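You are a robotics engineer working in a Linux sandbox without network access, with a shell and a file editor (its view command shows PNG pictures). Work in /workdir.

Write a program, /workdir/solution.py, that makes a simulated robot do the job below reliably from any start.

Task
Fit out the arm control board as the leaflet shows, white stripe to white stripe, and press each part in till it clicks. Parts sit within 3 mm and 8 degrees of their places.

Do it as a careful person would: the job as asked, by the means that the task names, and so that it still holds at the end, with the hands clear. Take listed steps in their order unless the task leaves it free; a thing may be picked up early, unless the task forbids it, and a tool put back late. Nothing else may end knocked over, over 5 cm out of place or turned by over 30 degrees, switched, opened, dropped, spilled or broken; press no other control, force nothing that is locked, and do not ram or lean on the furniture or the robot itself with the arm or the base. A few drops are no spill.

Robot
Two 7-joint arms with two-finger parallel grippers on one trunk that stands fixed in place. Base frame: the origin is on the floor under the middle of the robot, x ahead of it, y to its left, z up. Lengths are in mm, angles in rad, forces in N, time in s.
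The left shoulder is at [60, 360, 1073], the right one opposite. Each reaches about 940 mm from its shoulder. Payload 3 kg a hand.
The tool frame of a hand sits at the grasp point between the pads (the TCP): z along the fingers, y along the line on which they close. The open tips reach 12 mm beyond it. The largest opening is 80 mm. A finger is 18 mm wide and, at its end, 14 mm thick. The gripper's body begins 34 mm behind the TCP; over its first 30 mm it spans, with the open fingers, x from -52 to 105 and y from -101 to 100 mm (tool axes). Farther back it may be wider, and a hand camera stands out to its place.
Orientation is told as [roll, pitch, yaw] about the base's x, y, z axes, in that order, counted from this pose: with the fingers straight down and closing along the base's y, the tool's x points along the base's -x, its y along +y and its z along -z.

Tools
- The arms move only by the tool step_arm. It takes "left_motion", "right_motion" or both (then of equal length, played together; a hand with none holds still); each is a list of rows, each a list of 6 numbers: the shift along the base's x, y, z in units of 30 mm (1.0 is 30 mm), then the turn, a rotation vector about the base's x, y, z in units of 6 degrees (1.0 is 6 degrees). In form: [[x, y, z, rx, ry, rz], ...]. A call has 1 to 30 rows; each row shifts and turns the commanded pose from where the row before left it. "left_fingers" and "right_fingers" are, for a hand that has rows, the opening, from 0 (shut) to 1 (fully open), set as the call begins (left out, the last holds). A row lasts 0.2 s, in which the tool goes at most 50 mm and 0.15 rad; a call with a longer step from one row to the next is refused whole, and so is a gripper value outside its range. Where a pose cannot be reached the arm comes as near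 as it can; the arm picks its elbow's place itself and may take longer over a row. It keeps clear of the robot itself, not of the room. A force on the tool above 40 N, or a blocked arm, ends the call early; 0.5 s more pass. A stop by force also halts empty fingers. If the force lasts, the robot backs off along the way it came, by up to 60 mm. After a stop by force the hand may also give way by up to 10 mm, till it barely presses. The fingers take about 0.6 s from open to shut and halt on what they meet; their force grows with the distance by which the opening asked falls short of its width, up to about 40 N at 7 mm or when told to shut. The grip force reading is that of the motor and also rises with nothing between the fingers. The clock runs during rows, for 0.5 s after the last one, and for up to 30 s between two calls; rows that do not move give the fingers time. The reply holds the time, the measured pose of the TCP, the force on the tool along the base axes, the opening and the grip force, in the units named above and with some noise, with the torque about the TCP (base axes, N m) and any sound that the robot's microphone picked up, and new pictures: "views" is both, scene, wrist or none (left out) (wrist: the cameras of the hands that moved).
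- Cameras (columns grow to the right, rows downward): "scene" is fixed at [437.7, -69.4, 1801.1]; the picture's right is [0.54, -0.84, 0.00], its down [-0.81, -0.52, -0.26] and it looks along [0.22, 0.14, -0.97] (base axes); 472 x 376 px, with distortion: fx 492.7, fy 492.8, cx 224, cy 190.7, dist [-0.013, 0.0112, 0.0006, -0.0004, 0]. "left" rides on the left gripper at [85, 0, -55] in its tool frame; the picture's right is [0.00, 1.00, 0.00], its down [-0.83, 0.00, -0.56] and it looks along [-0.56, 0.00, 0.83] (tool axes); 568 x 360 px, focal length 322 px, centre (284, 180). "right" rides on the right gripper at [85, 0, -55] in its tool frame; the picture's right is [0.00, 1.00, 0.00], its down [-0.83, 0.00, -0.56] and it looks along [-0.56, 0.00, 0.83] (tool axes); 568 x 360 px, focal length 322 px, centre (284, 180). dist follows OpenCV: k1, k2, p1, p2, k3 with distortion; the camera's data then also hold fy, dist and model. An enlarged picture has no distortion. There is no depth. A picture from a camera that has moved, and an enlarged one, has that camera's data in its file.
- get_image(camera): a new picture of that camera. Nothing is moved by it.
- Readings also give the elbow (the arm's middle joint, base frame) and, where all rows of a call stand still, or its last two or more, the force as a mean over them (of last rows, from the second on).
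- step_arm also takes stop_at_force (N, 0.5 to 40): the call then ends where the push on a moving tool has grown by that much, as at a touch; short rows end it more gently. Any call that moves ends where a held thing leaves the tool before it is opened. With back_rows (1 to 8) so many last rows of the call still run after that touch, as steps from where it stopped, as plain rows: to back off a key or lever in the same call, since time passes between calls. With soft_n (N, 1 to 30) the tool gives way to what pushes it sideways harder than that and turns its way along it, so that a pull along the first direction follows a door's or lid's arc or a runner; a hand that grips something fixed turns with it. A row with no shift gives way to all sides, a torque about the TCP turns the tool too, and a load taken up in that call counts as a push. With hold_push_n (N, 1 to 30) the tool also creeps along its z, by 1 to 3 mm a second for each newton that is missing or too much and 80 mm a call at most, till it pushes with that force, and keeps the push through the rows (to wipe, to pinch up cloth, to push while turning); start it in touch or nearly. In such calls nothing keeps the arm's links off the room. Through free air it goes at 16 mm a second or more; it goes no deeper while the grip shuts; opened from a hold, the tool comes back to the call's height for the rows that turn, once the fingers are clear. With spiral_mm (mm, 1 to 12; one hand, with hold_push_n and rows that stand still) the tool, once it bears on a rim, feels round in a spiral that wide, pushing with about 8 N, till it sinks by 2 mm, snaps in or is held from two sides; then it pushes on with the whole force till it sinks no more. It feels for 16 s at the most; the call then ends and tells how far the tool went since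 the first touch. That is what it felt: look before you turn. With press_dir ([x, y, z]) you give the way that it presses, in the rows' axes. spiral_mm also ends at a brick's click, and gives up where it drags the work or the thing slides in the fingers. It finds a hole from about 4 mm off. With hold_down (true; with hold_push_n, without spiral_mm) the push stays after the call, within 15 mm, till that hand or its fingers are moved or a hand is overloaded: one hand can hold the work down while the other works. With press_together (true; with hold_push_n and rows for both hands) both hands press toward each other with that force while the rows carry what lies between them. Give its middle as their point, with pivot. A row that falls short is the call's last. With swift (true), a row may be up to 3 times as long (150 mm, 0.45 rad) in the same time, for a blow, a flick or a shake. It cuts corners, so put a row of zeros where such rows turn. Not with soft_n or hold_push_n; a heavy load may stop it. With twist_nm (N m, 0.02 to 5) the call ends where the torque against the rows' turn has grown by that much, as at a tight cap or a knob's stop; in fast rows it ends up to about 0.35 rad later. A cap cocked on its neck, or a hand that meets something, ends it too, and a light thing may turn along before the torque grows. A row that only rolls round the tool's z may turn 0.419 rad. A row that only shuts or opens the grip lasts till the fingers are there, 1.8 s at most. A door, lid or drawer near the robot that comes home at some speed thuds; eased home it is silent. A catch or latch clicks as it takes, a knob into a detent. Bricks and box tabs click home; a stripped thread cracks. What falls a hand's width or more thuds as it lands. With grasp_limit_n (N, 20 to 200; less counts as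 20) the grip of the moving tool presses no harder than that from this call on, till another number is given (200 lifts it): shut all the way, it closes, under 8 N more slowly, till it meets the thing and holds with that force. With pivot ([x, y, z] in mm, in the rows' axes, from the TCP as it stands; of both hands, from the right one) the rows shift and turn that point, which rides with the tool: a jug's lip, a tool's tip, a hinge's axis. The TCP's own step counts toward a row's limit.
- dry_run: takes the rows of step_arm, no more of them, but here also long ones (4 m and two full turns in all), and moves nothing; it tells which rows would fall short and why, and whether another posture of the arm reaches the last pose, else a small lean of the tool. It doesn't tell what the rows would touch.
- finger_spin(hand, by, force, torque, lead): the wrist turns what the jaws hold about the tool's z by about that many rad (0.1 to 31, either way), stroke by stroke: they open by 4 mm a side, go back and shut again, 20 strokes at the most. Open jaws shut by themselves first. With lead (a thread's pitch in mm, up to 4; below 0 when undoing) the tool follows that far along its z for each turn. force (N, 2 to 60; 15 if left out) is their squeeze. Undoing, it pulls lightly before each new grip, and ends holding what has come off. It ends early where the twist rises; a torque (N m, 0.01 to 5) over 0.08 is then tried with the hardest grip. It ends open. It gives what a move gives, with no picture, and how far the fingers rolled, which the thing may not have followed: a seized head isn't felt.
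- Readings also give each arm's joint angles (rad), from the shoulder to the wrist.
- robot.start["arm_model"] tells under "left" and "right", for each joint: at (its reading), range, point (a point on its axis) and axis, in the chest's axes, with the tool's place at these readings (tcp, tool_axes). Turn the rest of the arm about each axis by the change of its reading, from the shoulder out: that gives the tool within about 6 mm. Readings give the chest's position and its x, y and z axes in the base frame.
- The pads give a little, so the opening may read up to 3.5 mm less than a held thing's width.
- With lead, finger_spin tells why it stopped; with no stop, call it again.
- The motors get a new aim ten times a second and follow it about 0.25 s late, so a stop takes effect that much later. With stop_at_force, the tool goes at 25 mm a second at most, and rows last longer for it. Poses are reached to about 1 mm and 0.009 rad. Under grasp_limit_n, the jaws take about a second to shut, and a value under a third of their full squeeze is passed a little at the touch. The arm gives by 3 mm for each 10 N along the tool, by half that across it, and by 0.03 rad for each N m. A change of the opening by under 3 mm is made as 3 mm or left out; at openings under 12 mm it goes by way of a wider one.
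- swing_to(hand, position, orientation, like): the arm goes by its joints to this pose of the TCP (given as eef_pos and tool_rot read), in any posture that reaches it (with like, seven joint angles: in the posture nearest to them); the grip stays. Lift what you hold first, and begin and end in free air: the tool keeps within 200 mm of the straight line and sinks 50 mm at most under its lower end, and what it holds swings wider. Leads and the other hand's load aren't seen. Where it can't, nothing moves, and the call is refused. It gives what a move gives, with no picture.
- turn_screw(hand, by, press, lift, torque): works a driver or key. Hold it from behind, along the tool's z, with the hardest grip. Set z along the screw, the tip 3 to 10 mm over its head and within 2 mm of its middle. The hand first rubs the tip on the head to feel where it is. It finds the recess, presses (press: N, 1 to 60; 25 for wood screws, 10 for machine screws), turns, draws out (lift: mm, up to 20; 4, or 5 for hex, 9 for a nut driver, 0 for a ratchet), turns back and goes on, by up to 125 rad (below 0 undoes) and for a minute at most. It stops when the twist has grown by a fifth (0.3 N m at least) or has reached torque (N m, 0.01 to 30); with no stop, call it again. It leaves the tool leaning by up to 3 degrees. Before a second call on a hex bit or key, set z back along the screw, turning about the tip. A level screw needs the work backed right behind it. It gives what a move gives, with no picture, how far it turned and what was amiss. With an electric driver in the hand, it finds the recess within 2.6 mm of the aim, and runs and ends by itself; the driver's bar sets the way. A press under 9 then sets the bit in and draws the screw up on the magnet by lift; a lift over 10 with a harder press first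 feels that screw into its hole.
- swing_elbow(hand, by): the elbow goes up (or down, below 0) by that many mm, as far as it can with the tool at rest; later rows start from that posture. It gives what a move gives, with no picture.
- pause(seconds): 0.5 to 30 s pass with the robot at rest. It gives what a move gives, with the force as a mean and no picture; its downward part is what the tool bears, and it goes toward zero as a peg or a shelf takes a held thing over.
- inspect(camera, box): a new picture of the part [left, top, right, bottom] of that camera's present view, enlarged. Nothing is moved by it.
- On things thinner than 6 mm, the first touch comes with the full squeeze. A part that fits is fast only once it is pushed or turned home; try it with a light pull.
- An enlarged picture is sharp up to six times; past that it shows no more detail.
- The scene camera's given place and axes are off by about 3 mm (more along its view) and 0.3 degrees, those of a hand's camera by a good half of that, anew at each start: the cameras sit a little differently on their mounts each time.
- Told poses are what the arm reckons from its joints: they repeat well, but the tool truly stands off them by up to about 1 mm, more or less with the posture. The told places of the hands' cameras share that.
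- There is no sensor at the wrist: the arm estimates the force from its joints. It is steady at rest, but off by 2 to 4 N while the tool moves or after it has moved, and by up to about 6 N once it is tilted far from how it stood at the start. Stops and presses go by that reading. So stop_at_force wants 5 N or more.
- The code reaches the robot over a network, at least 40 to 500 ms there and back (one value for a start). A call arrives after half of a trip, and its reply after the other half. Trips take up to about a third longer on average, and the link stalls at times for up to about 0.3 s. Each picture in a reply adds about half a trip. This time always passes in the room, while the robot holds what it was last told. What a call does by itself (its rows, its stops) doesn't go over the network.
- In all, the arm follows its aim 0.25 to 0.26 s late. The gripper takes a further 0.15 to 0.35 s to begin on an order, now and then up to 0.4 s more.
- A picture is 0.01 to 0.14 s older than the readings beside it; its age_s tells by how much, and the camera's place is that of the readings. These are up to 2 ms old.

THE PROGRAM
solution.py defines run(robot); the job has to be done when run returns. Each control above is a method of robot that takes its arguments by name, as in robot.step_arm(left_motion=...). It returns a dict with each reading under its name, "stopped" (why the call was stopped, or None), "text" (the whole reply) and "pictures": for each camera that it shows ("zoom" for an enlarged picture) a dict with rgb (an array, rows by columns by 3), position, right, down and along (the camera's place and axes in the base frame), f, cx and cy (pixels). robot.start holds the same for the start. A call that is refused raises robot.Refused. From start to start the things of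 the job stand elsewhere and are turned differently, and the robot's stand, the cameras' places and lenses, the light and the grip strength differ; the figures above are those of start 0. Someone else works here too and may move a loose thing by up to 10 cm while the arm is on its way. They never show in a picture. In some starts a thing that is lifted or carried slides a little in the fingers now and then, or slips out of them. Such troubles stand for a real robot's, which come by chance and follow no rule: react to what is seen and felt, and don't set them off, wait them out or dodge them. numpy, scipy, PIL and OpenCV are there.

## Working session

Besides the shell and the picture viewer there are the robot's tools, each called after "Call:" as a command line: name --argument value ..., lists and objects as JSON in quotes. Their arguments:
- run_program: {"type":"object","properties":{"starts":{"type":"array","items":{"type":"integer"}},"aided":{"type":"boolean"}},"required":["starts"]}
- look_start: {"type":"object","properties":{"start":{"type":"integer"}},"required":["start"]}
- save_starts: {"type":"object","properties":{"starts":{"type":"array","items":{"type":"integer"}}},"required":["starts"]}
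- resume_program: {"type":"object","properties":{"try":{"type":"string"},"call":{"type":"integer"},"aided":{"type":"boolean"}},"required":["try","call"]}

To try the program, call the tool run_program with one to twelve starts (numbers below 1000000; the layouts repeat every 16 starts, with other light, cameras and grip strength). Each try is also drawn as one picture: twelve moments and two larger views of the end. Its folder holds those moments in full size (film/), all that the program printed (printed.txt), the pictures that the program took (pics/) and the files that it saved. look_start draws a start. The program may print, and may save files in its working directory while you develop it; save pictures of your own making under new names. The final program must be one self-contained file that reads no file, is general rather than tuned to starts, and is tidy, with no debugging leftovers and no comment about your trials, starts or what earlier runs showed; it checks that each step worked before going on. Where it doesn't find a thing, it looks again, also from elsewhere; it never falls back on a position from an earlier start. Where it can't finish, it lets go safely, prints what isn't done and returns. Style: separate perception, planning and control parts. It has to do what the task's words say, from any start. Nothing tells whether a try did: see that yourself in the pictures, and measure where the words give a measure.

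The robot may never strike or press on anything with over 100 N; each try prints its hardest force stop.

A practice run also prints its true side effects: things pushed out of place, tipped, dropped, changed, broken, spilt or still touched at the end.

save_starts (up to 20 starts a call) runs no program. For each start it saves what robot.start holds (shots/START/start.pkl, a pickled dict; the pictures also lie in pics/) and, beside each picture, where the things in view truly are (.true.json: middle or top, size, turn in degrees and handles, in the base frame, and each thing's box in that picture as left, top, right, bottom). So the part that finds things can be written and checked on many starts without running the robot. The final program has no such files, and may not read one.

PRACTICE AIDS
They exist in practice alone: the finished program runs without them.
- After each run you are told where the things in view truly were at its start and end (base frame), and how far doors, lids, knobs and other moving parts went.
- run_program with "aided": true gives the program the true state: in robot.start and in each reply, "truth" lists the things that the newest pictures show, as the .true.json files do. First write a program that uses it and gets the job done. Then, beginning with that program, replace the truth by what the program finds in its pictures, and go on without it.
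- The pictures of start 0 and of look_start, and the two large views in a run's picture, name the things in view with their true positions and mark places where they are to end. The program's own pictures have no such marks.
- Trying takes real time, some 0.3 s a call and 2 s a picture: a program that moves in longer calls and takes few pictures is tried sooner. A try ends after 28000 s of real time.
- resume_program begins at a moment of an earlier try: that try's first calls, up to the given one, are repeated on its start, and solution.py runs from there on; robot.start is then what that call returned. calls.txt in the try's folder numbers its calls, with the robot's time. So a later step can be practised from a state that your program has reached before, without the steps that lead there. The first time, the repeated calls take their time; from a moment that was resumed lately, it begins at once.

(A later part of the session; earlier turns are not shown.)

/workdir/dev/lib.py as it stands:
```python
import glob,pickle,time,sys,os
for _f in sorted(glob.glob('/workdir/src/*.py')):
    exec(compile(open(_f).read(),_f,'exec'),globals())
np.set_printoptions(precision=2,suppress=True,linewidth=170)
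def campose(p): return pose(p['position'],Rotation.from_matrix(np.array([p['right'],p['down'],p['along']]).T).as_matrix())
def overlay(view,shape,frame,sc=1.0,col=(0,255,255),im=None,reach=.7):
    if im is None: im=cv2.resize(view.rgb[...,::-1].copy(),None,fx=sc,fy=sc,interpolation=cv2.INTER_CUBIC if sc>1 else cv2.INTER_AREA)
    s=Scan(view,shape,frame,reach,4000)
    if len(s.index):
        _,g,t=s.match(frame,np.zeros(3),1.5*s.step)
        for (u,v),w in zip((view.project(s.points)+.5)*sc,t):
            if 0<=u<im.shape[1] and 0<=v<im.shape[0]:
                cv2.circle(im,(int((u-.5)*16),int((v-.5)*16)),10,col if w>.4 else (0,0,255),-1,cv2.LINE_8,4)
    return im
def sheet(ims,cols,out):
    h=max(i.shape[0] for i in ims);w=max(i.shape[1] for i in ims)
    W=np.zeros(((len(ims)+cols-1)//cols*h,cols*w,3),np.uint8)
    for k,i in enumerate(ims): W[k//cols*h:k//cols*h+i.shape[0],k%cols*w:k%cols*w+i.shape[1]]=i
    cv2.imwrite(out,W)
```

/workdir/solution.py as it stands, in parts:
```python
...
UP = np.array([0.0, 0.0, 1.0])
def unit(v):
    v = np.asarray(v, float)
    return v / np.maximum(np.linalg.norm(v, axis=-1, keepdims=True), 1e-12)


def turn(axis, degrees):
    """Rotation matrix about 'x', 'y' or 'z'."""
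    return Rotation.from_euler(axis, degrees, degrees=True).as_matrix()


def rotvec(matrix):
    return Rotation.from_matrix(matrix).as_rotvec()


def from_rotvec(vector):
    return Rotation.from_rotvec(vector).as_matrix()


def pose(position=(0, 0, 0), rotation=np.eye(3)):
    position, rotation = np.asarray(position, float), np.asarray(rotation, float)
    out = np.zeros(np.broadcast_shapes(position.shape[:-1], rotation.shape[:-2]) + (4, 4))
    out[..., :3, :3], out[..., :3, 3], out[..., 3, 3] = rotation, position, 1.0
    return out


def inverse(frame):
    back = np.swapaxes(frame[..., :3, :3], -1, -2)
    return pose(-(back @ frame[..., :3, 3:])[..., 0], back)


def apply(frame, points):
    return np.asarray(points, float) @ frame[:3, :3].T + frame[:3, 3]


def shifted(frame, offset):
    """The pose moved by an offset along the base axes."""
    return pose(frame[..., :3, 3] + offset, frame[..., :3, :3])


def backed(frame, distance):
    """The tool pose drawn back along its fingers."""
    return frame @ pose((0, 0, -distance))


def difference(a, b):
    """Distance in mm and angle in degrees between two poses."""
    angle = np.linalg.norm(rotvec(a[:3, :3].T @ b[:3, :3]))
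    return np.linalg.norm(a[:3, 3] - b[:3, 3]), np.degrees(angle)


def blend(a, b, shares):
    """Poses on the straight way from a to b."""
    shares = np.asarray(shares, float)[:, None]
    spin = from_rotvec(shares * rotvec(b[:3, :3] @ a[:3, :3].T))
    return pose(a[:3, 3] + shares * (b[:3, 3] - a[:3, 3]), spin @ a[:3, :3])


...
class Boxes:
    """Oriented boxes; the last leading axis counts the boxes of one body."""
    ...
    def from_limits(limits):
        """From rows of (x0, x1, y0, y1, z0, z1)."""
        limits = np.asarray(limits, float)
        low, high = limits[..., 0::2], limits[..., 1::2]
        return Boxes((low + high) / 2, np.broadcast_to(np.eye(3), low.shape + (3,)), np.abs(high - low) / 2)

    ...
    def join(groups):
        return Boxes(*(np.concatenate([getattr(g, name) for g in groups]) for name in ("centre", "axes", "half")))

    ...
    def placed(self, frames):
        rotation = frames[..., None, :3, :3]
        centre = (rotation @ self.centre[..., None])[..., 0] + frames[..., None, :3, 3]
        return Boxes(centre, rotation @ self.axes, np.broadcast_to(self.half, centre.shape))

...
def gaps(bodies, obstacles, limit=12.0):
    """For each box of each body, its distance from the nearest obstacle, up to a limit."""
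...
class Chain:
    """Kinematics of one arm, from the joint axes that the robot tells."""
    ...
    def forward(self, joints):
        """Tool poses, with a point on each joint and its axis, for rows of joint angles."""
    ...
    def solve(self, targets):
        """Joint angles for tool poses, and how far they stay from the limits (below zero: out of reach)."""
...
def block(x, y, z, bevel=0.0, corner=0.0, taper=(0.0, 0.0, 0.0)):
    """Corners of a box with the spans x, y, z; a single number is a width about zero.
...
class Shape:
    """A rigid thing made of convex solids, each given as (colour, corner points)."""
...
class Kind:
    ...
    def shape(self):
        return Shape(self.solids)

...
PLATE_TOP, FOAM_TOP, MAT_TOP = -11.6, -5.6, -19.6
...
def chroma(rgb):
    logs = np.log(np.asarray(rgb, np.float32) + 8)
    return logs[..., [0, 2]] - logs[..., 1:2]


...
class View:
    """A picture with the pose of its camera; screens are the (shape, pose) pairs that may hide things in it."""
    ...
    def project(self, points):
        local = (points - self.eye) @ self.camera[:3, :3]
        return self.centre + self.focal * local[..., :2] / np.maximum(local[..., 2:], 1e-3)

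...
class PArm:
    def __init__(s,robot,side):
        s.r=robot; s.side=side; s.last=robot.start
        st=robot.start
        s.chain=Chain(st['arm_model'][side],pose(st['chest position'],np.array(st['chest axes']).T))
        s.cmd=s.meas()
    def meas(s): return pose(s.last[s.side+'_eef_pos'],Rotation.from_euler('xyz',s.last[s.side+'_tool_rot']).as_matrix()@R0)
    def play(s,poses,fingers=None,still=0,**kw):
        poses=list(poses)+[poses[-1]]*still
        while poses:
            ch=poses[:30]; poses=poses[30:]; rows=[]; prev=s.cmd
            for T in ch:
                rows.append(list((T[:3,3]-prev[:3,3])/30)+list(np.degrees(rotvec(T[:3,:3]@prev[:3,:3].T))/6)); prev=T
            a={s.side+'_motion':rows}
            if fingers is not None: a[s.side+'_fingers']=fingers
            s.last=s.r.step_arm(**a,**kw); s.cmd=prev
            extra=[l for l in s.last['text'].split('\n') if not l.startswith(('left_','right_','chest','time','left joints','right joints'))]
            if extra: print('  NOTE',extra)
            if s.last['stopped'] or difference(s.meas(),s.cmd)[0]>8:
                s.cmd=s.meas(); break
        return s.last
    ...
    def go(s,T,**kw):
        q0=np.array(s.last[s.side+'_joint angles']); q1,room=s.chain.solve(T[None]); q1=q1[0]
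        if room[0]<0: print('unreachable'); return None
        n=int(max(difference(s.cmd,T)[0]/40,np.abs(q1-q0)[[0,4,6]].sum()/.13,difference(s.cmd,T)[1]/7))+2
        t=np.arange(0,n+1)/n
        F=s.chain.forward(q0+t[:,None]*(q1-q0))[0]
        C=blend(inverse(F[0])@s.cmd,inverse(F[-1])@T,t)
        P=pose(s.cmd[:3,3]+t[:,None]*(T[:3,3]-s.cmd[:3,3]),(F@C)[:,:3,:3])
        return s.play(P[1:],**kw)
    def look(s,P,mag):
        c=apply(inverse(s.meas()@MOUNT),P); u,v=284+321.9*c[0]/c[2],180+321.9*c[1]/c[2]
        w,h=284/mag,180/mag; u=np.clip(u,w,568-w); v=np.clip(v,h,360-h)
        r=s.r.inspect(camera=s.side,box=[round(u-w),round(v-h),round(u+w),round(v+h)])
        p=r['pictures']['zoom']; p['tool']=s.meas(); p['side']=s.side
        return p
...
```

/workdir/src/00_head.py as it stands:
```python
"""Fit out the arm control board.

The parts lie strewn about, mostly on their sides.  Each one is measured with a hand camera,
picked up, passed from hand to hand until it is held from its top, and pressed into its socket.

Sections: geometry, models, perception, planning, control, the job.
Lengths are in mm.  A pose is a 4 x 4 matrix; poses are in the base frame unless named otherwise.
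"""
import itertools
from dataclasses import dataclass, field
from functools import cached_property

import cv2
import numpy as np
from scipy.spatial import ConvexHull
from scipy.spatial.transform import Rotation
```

View /workdir/tmp/a.png

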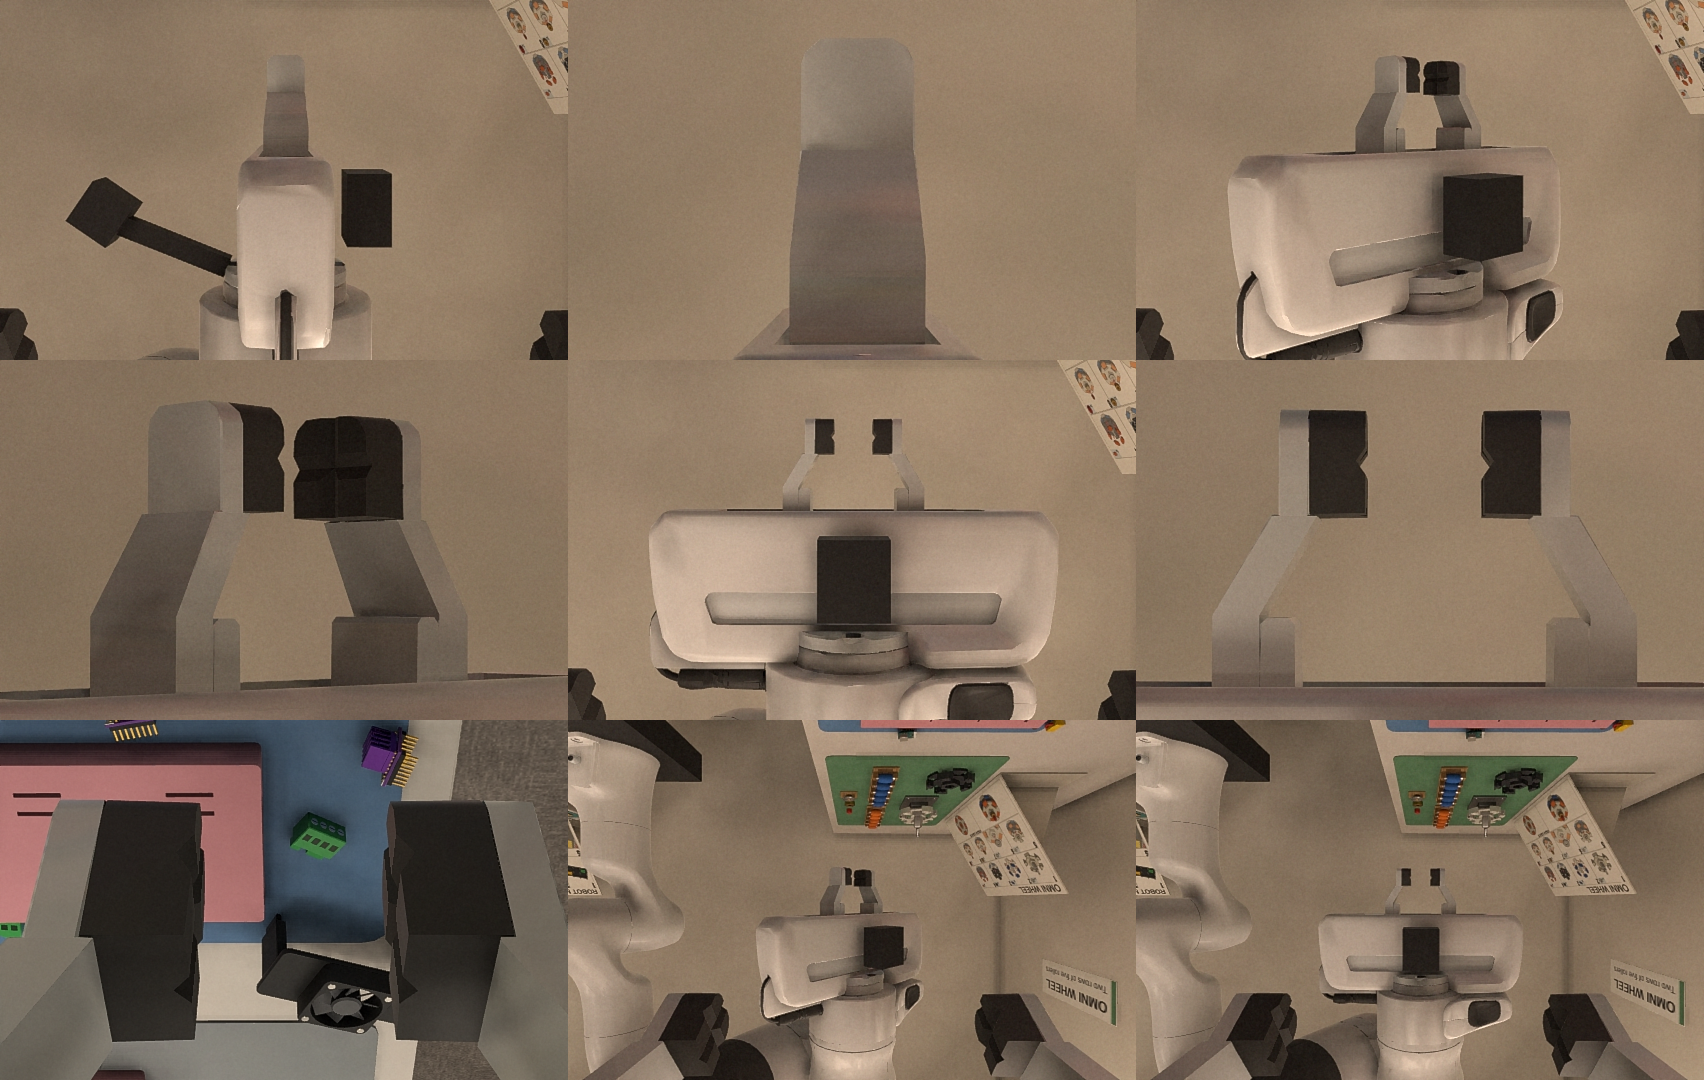

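```bash
cd /workdir && cat > src/27_hand.py <<'EOF'

# The hand, in its tool frame.
TIP, PAD_BACK, PAD_HALF, WIDEST = 12.2, -6.2, 9.0, 80.0
DOWNWARD = np.diag([-1.0, 1.0, -1.0])
FINGER = np.array([(-PAD_HALF, PAD_HALF, 0, 15, PAD_BACK, TIP), (-10, 10, 9, 21, -15, PAD_BACK),
                   (-10.6, 10.6, 12, 27.5, -37, -15)])
PALM = np.array([(-23, 23, -103, 103, -100, -36), (-53, -26, -17, 17, -87, -47), (74, 112, -14, 14, -86, -48),
                 (23, 80, -5, 5, -104, -64), (-48, 48, -48, 48, -215, -100), (-50, 10, -90, 90, -150, -105)], float)


def hand_limits(opening, travel=0.0):
    """Limits of the boxes of hands, the fingers' first; these also fill the travel over which each one closes."""
    opening, travel = np.broadcast_arrays(np.asarray(opening, float), travel)
    fingers = np.broadcast_to(FINGER, opening.shape + FINGER.shape).copy()
    fingers[..., 2] += (opening / 2 - travel)[..., None]
    fingers[..., 3] += (opening / 2)[..., None]
    mirrored = fingers * (1, 1, -1, -1, 1, 1)
    both = np.stack([fingers, mirrored], -2).reshape(opening.shape + (-1, 6))
    return np.concatenate([both, np.broadcast_to(PALM, opening.shape + PALM.shape)], -2)


def hand_boxes(opening, travel=0.0):
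    return Boxes.from_limits(hand_limits(opening, travel))


def solid_boxes(limits, colour):
    return Shape([(colour, block(*row.reshape(3, 2))) for row in np.asarray(limits, float)], spacing=50)


@cache
def hand_shape(opening):
    """A rough hand, to tell what it hides."""
    return solid_boxes(hand_limits(opening), BLACK)
EOF
sed -i 's/^from functools import cached_property/from functools import cache, cached_property/' src/00_head.py
cat > src/40_bench.py <<'EOF'


@dataclass(eq=False)
class Part:
    kind: Kind
    pose: np.ndarray
    score: float = 0.0

    @property
    def middle(self):
        return apply(self.pose, self.kind.shape.middle)

    @property
    def boxes(self):
        return self.kind.boxes.placed(self.pose)

    @property
    def body(self):
        return self.kind.shape, self.pose


@dataclass
class Bench:
    """What is known of the work place."""
    board: np.ndarray = None
    pads: list = field(default_factory=list)
    loose: list = field(default_factory=list)
    fitted: list = field(default_factory=list)

    def fixtures(self):
        if self.board is None:
            return Boxes.from_limits([(250, 1500, -900, 900, 0, 850), (740, 1500, -900, 900, 0, 1020)])
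        table = [(-400, 600, -900, 900, -200, MAT_TOP), (-85.5, 85.5, -121.5, 121.5, MAT_TOP, PLATE_TOP),
                 (-70, 70, -105, 105, PLATE_TOP, 0), (-260, 600, 430, 900, MAT_TOP, 50),
                 (-260, 600, -900, -430, MAT_TOP, 50)]
        leaflet = Boxes.from_limits([(0, 200, -200, 200, 0, 330)]).placed(pose((165, 0, MAT_TOP), turn("y", 25)))
        return Boxes.join([Boxes.from_limits(table), leaflet]).placed(self.board)

    def obstacles(self, without=None):
        return Boxes.join([self.fixtures()] + [part.boxes for part in self.loose + self.fitted if part is not without])
EOF
cat > src/50_route.py <<'EOF'


# ======================================================================================
# Planning
# ======================================================================================

ROW_SHIFT, ROW_TURN = 42.0, 7.5


def limb(start, end, half_width, overhang):
    """Boxes along rows of segments."""
    along = unit(end - start)
    side = unit(np.cross(along, (0.13, 0.21, 1.0)))
    half = np.full(start.shape, float(half_width))
    half[:, 0] = np.linalg.norm(end - start, axis=1) / 2 + overhang
    return Boxes(((start + end) / 2)[:, None], np.stack([along, side, np.cross(along, side)], -1)[:, None], half[:, None])


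def arm_boxes(arm, tools, joints, hand):
    """For rows of tool poses: the given boxes of the hand, then the wrist and the forearm."""
    points = arm.chain.forward(joints)[1]
    groups = [hand.placed(tools), limb(points[:, 5], backed(tools, 205)[:, :3, 3], 48, 45),
              limb(points[:, 3], points[:, 5], 52, 0)]
    return Boxes(*(np.concatenate([getattr(g, name) for g in groups], 1) for name in ("centre", "axes", "half")))


def line(start, goal, shift=ROW_SHIFT):
    """Rows of poses on the straight way to a goal."""
    distance, angle = difference(start, goal)
    count = max(1, int(np.ceil(max(distance / shift, angle / ROW_TURN))))
    return blend(start, goal, np.arange(1, count + 1) / count)


def sweep(chain, corners, joints):
    """Rows of poses along a chain of points; on its longest leg the tool turns as its joints do."""
    start, goal = corners[0], corners[-1]
    rows, turning = [], len(corners) // 2 - 1
    for index, (a, b) in enumerate(zip(corners, corners[1:])):
        if index != turning:
            rotation = (start if index < turning else goal)[:3, :3]
            rows.append(line(pose(a[:3, 3], rotation), pose(b[:3, 3], rotation)))
            continue
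        shares = np.linspace(0, 1, 25)
        tools = chain.forward(joints[0] + shares[:, None] * (joints[1] - joints[0]))[0]
        tools = tools @ blend(inverse(tools[0]) @ start, inverse(tools[-1]) @ goal, shares)
        turns = np.linalg.norm(rotvec(np.swapaxes(tools[1:, :3, :3], 1, 2) @ tools[:-1, :3, :3]), axis=1)
        cost = np.maximum(np.degrees(turns) / ROW_TURN, np.linalg.norm(b[:3, 3] - a[:3, 3]) / 24 / ROW_SHIFT) + 1e-6
        marks = np.r_[0, np.cumsum(cost)]
        at = np.interp(np.linspace(0, marks[-1], int(marks[-1]) + 2)[1:], marks, shares)
        rotations = Slerp(shares, Rotation.from_matrix(tools[:, :3, :3]))(at).as_matrix()
        rows.append(pose(a[:3, 3] + at[:, None] * (b[:3, 3] - a[:3, 3]), rotations))
    return np.concatenate(rows)


def plan_route(arm, goal, obstacles, margin=15.0):
    """Rows of poses that take an arm to a goal, clear of the obstacles; None if there is no such way."""
    solved, room = arm.chain.solve(goal[None])
    if room[0] < 0:
        return None
    start, joints = arm.aim, (arm.joints, solved[0])
    ways = [[start, goal]]
    for height in (850, 900, 970, 1050):
        lifted = [shifted(end, UP * max(height - end[2, 3], 0)) for end in (start, goal)]
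        ways.append([start, *lifted, goal])
    for pull in ((-80, 0, 40), (0, 100 * arm.sign, 40), (-120, 160 * arm.sign, 100)):
        ways.append([start, shifted(start, pull), shifted(goal, pull), goal])
    ways.append([start, backed(start, 70), backed(goal, 70), goal])
    best = None
    for corners in ways:
        rows = sweep(arm.chain, corners, joints)
        steps = np.concatenate([start[None], rows])
        probes = np.concatenate([steps[:1]] + [blend(a, b, (1 / 3, 2 / 3, 1)) for a, b in zip(steps, rows)])
        postures, room = arm.chain.solve(steps)
        if room[1:].min() < 0:
            continue
        postures = postures[(np.arange(len(probes)) + 1) // 3]
        clear = gaps(arm_boxes(arm, probes, postures, arm.boxes), obstacles, margin)
        travelled = np.r_[0, np.cumsum(np.linalg.norm(np.diff(probes[:, :3, 3], axis=0), axis=1))][:, None]
        needed = np.minimum(clear[0] - 1.5 + 0.1 * travelled, clear[-1] - 1.5 + 0.1 * (travelled[-1] - travelled))
        spare = (clear - np.minimum(needed, margin - 1)).min()
        if spare >= 0:
            return rows
        if clear[1:-1].min() > min(3, clear[0].min(), clear[-1].min()) and (best is None or spare > best[0]):
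            best = spare, rows
    return best and best[1]


def directions(azimuths, elevations):
    """Unit vectors for all pairs of these angles, in degrees."""
    azimuth, elevation = np.radians(np.array(list(itertools.product(azimuths, elevations)))).T
    return np.column_stack([np.cos(azimuth) * np.cos(elevation), np.sin(azimuth) * np.cos(elevation), np.sin(elevation)])


def effort(arm, joints, room):
    """Cost of a posture: its way from the present one, and its nearness to the joints' limits."""
    return 0.12 * np.abs(joints - arm.joints).sum(1) + 3 * (0.35 - room).clip(0)


def plan_viewpoints(arm, target, sides, distance, obstacles, merits=0.0):
    """Tool poses, best first, at which the camera looks at a target from one of these sides."""
    level = unit(np.cross(sides, (0.999, 0.01, 0.04)))
    cameras = pose(target + distance * sides, np.stack([level, np.cross(-sides, level), -sides], -1))
    rolls = pose(rotation=turn("z", np.arange(0, 360, 30)))
    tools = (cameras[:, None] @ rolls @ inverse(arm.mount)).reshape(-1, 4, 4)
    merits = np.repeat(np.broadcast_to(merits, len(sides)), len(rolls))
    free = gaps(arm.boxes.placed(tools), obstacles, 20).min(1) > 18
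    tools, merits = tools[free], merits[free]
    if not len(tools):
        return tools
    joints, room = arm.chain.solve(tools)
    good = (room > 0.1) & (gaps(arm_boxes(arm, tools, joints, arm.boxes[:1]), obstacles, 20).min(1) > 18)
    return tools[good][np.argsort((effort(arm, joints, room) - merits)[good])]
EOF
sed -i 's/^from scipy.spatial.transform import Rotation/from scipy.spatial.transform import Rotation, Slerp/' src/00_head.py
cat > src/60_arm.py <<'EOF'


# ======================================================================================
# Control
# ======================================================================================

class Trouble(Exception):
    """A step did not work out."""


def camera_pose(picture):
    axes = np.array([picture["right"], picture["down"], picture["along"]]).T
    return pose(picture["position"], Rotation.from_matrix(axes).as_matrix())


class Arm:
    """One arm with its gripper and camera."""

    def __init__(self, robot, side, bench):
        self.robot, self.side, self.bench, self.sign = robot, side, bench, 1 if side == "left" else -1
        self.reading = robot.start
        chest = pose(robot.start["chest position"], np.array(robot.start["chest axes"]).T)
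        self.chain = Chain(robot.start["arm_model"][side], chest)
        self.aim = self.tool
        self.lens = robot.start["pictures"][side]
        self.mount = self.told_mount = inverse(self.tool) @ camera_pose(self.lens)
        self.palette = None
        self.held = None
        self.other = None

    @property
    def tool(self):
        rotation = Rotation.from_euler("xyz", self.reading[self.side + "_tool_rot"]).as_matrix()
        return pose(self.reading[self.side + "_eef_pos"], rotation @ DOWNWARD)

    @property
    def joints(self):
        return np.array(self.reading[self.side + "_joint angles"])

    @property
    def opening(self):
        return self.reading[self.side + "_gripper_width"]

    @property
    def force(self):
        return np.array(self.reading[self.side + "_contact_force"])

    @property
    def boxes(self):
        """The hand with what it holds, in the tool frame."""
        return Boxes.join([hand_boxes(self.opening)] + ([self.held.boxes] if self.held else []))

    @property
    def body(self):
        return hand_shape(round(self.opening)), self.tool

    def obstacles(self):
        other = self.other
        return Boxes.join([self.bench.obstacles(), arm_boxes(other, other.tool[None], other.joints[None], other.boxes)[0]])

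    def play(self, poses, opening=None, rest=0, **options):
        """Moves through rows of poses; tells whether all of them ran."""
        poses = np.concatenate([poses, np.repeat(poses[-1:], rest, 0)])
        if opening is not None:
            options[self.side + "_fingers"] = float(np.clip(opening / WIDEST, 0, 1))
        for first in range(0, len(poses), 30):
            steps = np.concatenate([self.aim[None], poses[first:first + 30]])
            turns = np.degrees(rotvec(steps[1:, :3, :3] @ np.swapaxes(steps[:-1, :3, :3], 1, 2)))
            options[self.side + "_motion"] = np.hstack([np.diff(steps[:, :3, 3], axis=0) / 30, turns / 6]).tolist()
            self.reading = self.other.reading = self.robot.step_arm(**options)
            distance, angle = difference(self.tool, steps[-1])
            if self.reading["stopped"] or distance > 20 or angle > 4:
                self.aim = self.tool
                return False
            self.aim = steps[-1]
        return True

    def move(self, goal, shift=ROW_SHIFT, **options):
        return self.play(line(self.aim, goal, shift), **options)

    def settle(self, goal, tolerance=0.5, tries=4):
        """Steers the measured pose onto a goal in free air."""
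        for _ in range(tries):
            tool = self.tool
            distance, angle = difference(tool, goal)
            if distance < tolerance and angle < 0.6:
                break
            gain = 1.0 if distance > 1.5 else 0.7
            spin = from_rotvec(rotvec(goal[:3, :3] @ tool[:3, :3].T) * (1.0 if angle > 0.6 else 0.3))
            if not self.move(pose(self.aim[:3, 3] + gain * (goal - tool)[:3, 3], spin @ self.aim[:3, :3]), 15, rest=1):
                raise Trouble("the hand was stopped")

    def travel(self, goal, opening=None):
        """Goes to a pose by a free way; tells whether there was one."""
        for _ in range(3):
            if difference(self.tool, self.aim)[0] > 1.3:
                self.aim = self.tool
            rows = plan_route(self, goal, self.obstacles())
            if rows is None:
                return False
            if self.play(rows, opening, rest=1):
                return True
            if self.reading["stopped"]:
                raise Trouble("the arm was stopped on its way")
        return False

    def rest_pose(self):
        return pose((370, 400 * self.sign, 1000), DOWNWARD)

    def park(self):
        return difference(self.tool, self.rest_pose())[0] < 10 or self.travel(self.rest_pose())

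    def face(self, target, sides, distance, merits=0.0):
        """Brings the camera to look at a target from one of these sides; tells whether it could."""
        tools = plan_viewpoints(self, target, sides, distance, self.obstacles(), merits)
        return any(self.travel(tool) for tool in tools[:4])

    def picture(self, target=None, span=None):
        """A view, enlarged so that its height takes in the span around a target."""
        if target is None:
            picture = self.robot.get_image(camera=self.side)["pictures"][self.side]
        else:
            local = apply(inverse(self.tool @ self.mount), target)
            size = np.array(self.lens["rgb"].shape[1::-1])
            half = size / 2 * np.clip(span * self.lens["f"] / local[2] / size[1], 1 / 6, 1)
            centre = np.array([self.lens["cx"], self.lens["cy"]]) + self.lens["f"] * local[:2] / local[2]
            centre = np.clip(centre, half, size - half)
            box = [int(round(edge)) for edge in (*(centre - half), *(centre + half))]
            picture = self.robot.inspect(camera=self.side, box=box)["pictures"]["zoom"]
        camera = camera_pose(picture) @ inverse(self.told_mount) @ self.mount
        return View(picture, camera, self.palette, [self.body, self.other.body])
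EOF
cat > dev/probe2.py <<'EOF'

import pickle,time
def run(robot):
    bench=Bench(); A={s:Arm(robot,s,bench) for s in('left','right')}; A['left'].other=A['right']; A['right'].other=A['left']
    D=[]; truth={}
    class R:
        def __getattr__(s,n):
            def f(**k):
                r=getattr(robot,n)(**k)
                for t in r.get('truth') or []: truth[(t['name'],tuple(t['centre']))]=t
                if r['stopped']: print(r['stopped'])
                return r
            return f
    for a in A.values(): a.robot=R()
    def keep(tag,a,v,**kw):
        D.append(dict(rgb=cv2.imencode('.png',v.rgb)[1],f=v.focal,cx=v.centre[0]+.5,cy=v.centre[1]+.5,camera=v.camera,mount=a.mount,side=a.side,tag=tag,width=a.opening,hands=[(b.opening,b.tool) for b in (a,a.other)],**kw)); return v
    top=directions(range(0,360,45),(80,))
    a=A['right']
    if not a.other.park(): print('no park')
    if not a.face(np.array([600,-30,750.]),top,400): print('no over')
    v=keep('over',a,a.picture())
    xs=np.arange(900,350,-2.); ys=np.arange(300,-300,-2.); X,Y=np.meshgrid(xs,ys,indexing='ij')
    im=cv2.remap(v.rgb,v.project(np.stack([X,Y,X*0+761],-1)).astype(np.float32),None,1)
    t=chroma(cv2.blur(im,(3,3))); g=((t[...,0]<-.05)&(t[...,1]<-.2)).astype(np.float32)
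    sc=cv2.blur(g,(105,70))*1.9-cv2.blur(g,(125,90))*1.4; i,j=np.unravel_index(sc.argmax(),sc.shape); bx,by=xs[i],ys[j]; print('board',bx,by)
    bench.board=pose((bx,by,761.6)); done=set()
    for a in (A['right'],A['left']):
        sg=a.sign
        if not a.other.park(): print('no park')
        if not a.face(np.array([bx-40,by+170*sg,750.]),np.vstack([directions([0],[90]),top]),390,np.r_[1,np.zeros(8)]): print('no wide')
        keep('wide',a,a.picture())
        for x in(-180,-50,80):
            for y in(80,260): keep('tile',a,a.picture(np.array([bx+x,by+sg*y,750]),180))
        T=[t for k,t in truth.items() if max(t['size'])<90 and abs(t['centre'][1]-by)<390 and t['centre'][2]<800 and (t['centre'][1]-by)*sg>=0]
        for t in T: keep('far',a,a.picture(np.array(t['centre']),130 if 'fan' in t['name'] else 70),truth=t)
        for w in(80,20):
            a.play(a.aim[None],w,rest=5)
            if w==80:
                for y in(-45,45): keep('finger',a,a.picture(apply(a.tool,(0,y,0)),36))
            else: keep('finger',a,a.picture(apply(a.tool,(0,0,0)),40))
        a.play(a.aim[None],80,rest=5)
        for t in T:
            c=np.array(t['centre']); done.add(tuple(c))
            for sides in(np.vstack([directions([0],[90]),top]),directions(range(0,360,45),(55,))):
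                if not a.face(c,sides,210): print('no view',t['name'],c); continue
                keep('near',a,a.picture(c,140 if 'fan' in t['name'] else 95),truth=t)
        for az in(180,-70*-sg):
            if a.face(np.array([bx,by,760.]),directions([az],[60]),230): keep('board',a,a.picture())
        if a.side=='left':
            if a.face(np.array([bx+265,by,873.]),directions([180,165],[30,40]),380):
                keep('leaf',a,a.picture()); keep('leafz',a,a.picture(np.array([bx+280,by,905.]),170))
    print(len(done),'parts',[(t['centre'],t['size'],t['yaw'],t.get('tilt')) for t in truth.values() if 'leaf' in t['name']])
    pickle.dump(dict(pics=D,truth=list(truth.values()),board=(bx,by),start={k:v for k,v in robot.start.items() if k!='pictures'}),open('D.pkl','wb'))
EOF
cat src/*.py dev/probe2.py > solution.py; cat > dev/fake.py <<'EOF'
from lib import *
class Fake:
    def __init__(s,n=0): s.start=pickle.load(open(f'/workdir/shots/{n}/start.pkl','rb'))
def arms(n=0,bench=None):
    bench=bench or Bench(); r=Fake(n); L,R=Arm(r,'left',bench),Arm(r,'right',bench); L.other=R; R.other=L; return L,R
EOF
cd dev && OPENBLAS_NUM_THREADS=1 python3 - <<'EOF'
from fake import *
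L,R=arms()
t=time.time(); print(len(plan_route(L,L.rest_pose(),L.obstacles())),time.time()-t)
t=time.time(); T=plan_viewpoints(R,np.array([600,-30,750.]),directions(range(0,360,45),(80,)),400,R.obstacles()); print(len(T),T[0],time.time()-t)
t=time.time(); print(len(plan_route(R,T[0],R.obstacles())),time.time()-t)
EOF
```

```text
1 0.03446388244628906
71 [[  -0.51    0.85   -0.14  566.49]
 [   0.71    0.51    0.48  -63.99]
 [   0.48    0.15   -0.86 1055.78]
 [   0.      0.      0.      1.  ]] 0.028385639190673828
9 0.03095221519470215
```

Call:
run_program --starts '[1,2]' --aided true

```text
start 1: the program ran to its end; ended at 168 s after 123 calls; force stops 0; side effects: none; picture: runs/013_start1/film.png
truly, at the start (base frame, mm): stepper driver middle [567.0, 124.0, 750.0], turned -144.0 degrees; motor plug middle [809.0, 308.0, 747.0], turned -37.0 degrees; stepper driver middle [505.0, 219.0, 750.0], turned 26.0 degrees; motor plug middle [508.0, 312.0, 747.0], turned 39.0 degrees; stepper driver middle [798.0, 148.0, 753.0], turned 15.0 degrees; motor plug middle [584.0, -38.0, 747.0], turned -139.0 degrees; stepper driver middle [513.0, -50.0, 750.0], turned -169.0 degrees; motor plug middle [762.0, 326.0, 747.0], turned 13.0 degrees; arming plug middle [703.0, -252.0, 747.0], turned -127.0 degrees; blade fuse middle [616.0, -237.0, 744.0], turned -170.0 degrees; blade fuse middle [614.0, 62.0, 752.0], turned 7.0 degrees; plug-in relay middle [767.0, -262.0, 750.0], turned 162.0 degrees; plug-in relay middle [781.0, -31.0, 758.0], turned -149.0 degrees; processor module middle [491.0, 132.0, 750.0], turned -62.0 degrees; network module middle [723.0, 170.0, 752.0], turned -82.0 degrees; cooling fan middle [672.0, 327.0, 763.0],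 turned 164.0 degrees
truly, at the end (base frame, mm): stepper driver middle [567.0, 124.0, 750.0], turned -144.0 degrees; motor plug middle [809.0, 308.0, 747.0], turned -37.0 degrees; stepper driver middle [505.0, 219.0, 750.0], turned 26.0 degrees; motor plug middle [508.0, 312.0, 747.0], turned 39.0 degrees; motor plug middle [584.0, -38.0, 747.0], turned -139.0 degrees; stepper driver middle [513.0, -50.0, 750.0], turned -169.0 degrees; motor plug middle [762.0, 326.0, 747.0], turned 13.0 degrees; arming plug middle [703.0, -252.0, 747.0], turned -127.0 degrees; blade fuse middle [616.0, -237.0, 744.0], turned -170.0 degrees; blade fuse middle [614.0, 62.0, 752.0], turned 7.0 degrees; plug-in relay middle [767.0, -262.0, 750.0], turned 162.0 degrees; plug-in relay middle [781.0, -31.0, 758.0], turned -149.0 degrees; processor module middle [491.0, 132.0, 750.0], turned -62.0 degrees; network module middle [723.0, 170.0, 752.0], turned -82.0 degrees; cooling fan middle [672.0, 327.0, 763.0], turned 164.0 degrees; blue roller middle [590.0, -422.0, 759.0], turned 0.0 degrees
board 696.0 34.0
16 parts [([977.0, 15.0, 873.0], [420.0, 193.0, 265.0], -78.0, 0), ([937.0, 755.0, 873.0], [420.0, 193.0, 265.0], -90.0, 0)]

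start 2: the program ran to its end; ended at 125 s after 123 calls; force stops 0; side effects: none; picture: runs/013_start2/film.png
truly, at the start (base frame, mm): stepper driver middle [400.0, 222.0, 750.0], turned -10.0 degrees; motor plug middle [618.0, 373.0, 745.0], turned -175.0 degrees; stepper driver middle [504.0, 317.0, 750.0], turned -82.0 degrees; motor plug middle [394.0, 303.0, 747.0], turned -174.0 degrees; stepper driver middle [662.0, 171.0, 752.0], turned 94.0 degrees; motor plug middle [382.0, 77.0, 747.0], turned -128.0 degrees; stepper driver middle [568.0, 328.0, 750.0], turned -19.0 degrees; motor plug middle [642.0, 308.0, 747.0], turned 4.0 degrees; arming plug middle [587.0, -96.0, 751.0], turned 47.0 degrees; blade fuse middle [476.0, 105.0, 744.0], turned -73.0 degrees; blade fuse middle [396.0, -199.0, 744.0], turned 32.0 degrees; plug-in relay middle [570.0, -245.0, 750.0], turned 32.0 degrees; plug-in relay middle [509.0, 4.0, 758.0], turned 99.0 degrees; processor module middle [720.0, -16.0, 750.0], turned -154.0 degrees; network module middle [466.0, -64.0, 750.0], turned 43.0 degrees; cooling fan middle [375.0, -102.0, 762.0], turned -120.0 degrees
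truly, at the end (base frame, mm): motor plug middle [618.0, 373.0, 745.0], turned -175.0 degrees; motor plug middle [382.0, 77.0, 747.0], turned -128.0 degrees; stepper driver middle [568.0, 328.0, 750.0], turned -19.0 degrees; motor plug middle [642.0, 308.0, 747.0], turned 4.0 degrees; arming plug middle [587.0, -96.0, 751.0], turned 47.0 degrees; blade fuse middle [476.0, 105.0, 744.0], turned -73.0 degrees; blade fuse middle [396.0, -199.0, 744.0], turned 32.0 degrees; plug-in relay middle [570.0, -245.0, 750.0], turned 32.0 degrees; plug-in relay middle [509.0, 4.0, 758.0], turned 99.0 degrees; processor module middle [720.0, -16.0, 750.0], turned -154.0 degrees; network module middle [466.0, -64.0, 750.0], turned 43.0 degrees; cooling fan middle [375.0, -102.0, 762.0], turned -120.0 degrees; blue roller middle [490.0, -422.0, 759.0], turned 0.0 degrees; blue roller middle [490.0, -466.0, 759.0], turned 0.0 degrees; blue roller middle [490.0, -510.0, 759.0], turned 0.0 degrees; hub washer middle [410.0, -575.0, 755.0], turned -90.0 degrees
board 596.0 36.0
16 parts [([861.0, 1.0, 873.0], [420.0, 193.0, 265.0], -92.0, 0)]
```

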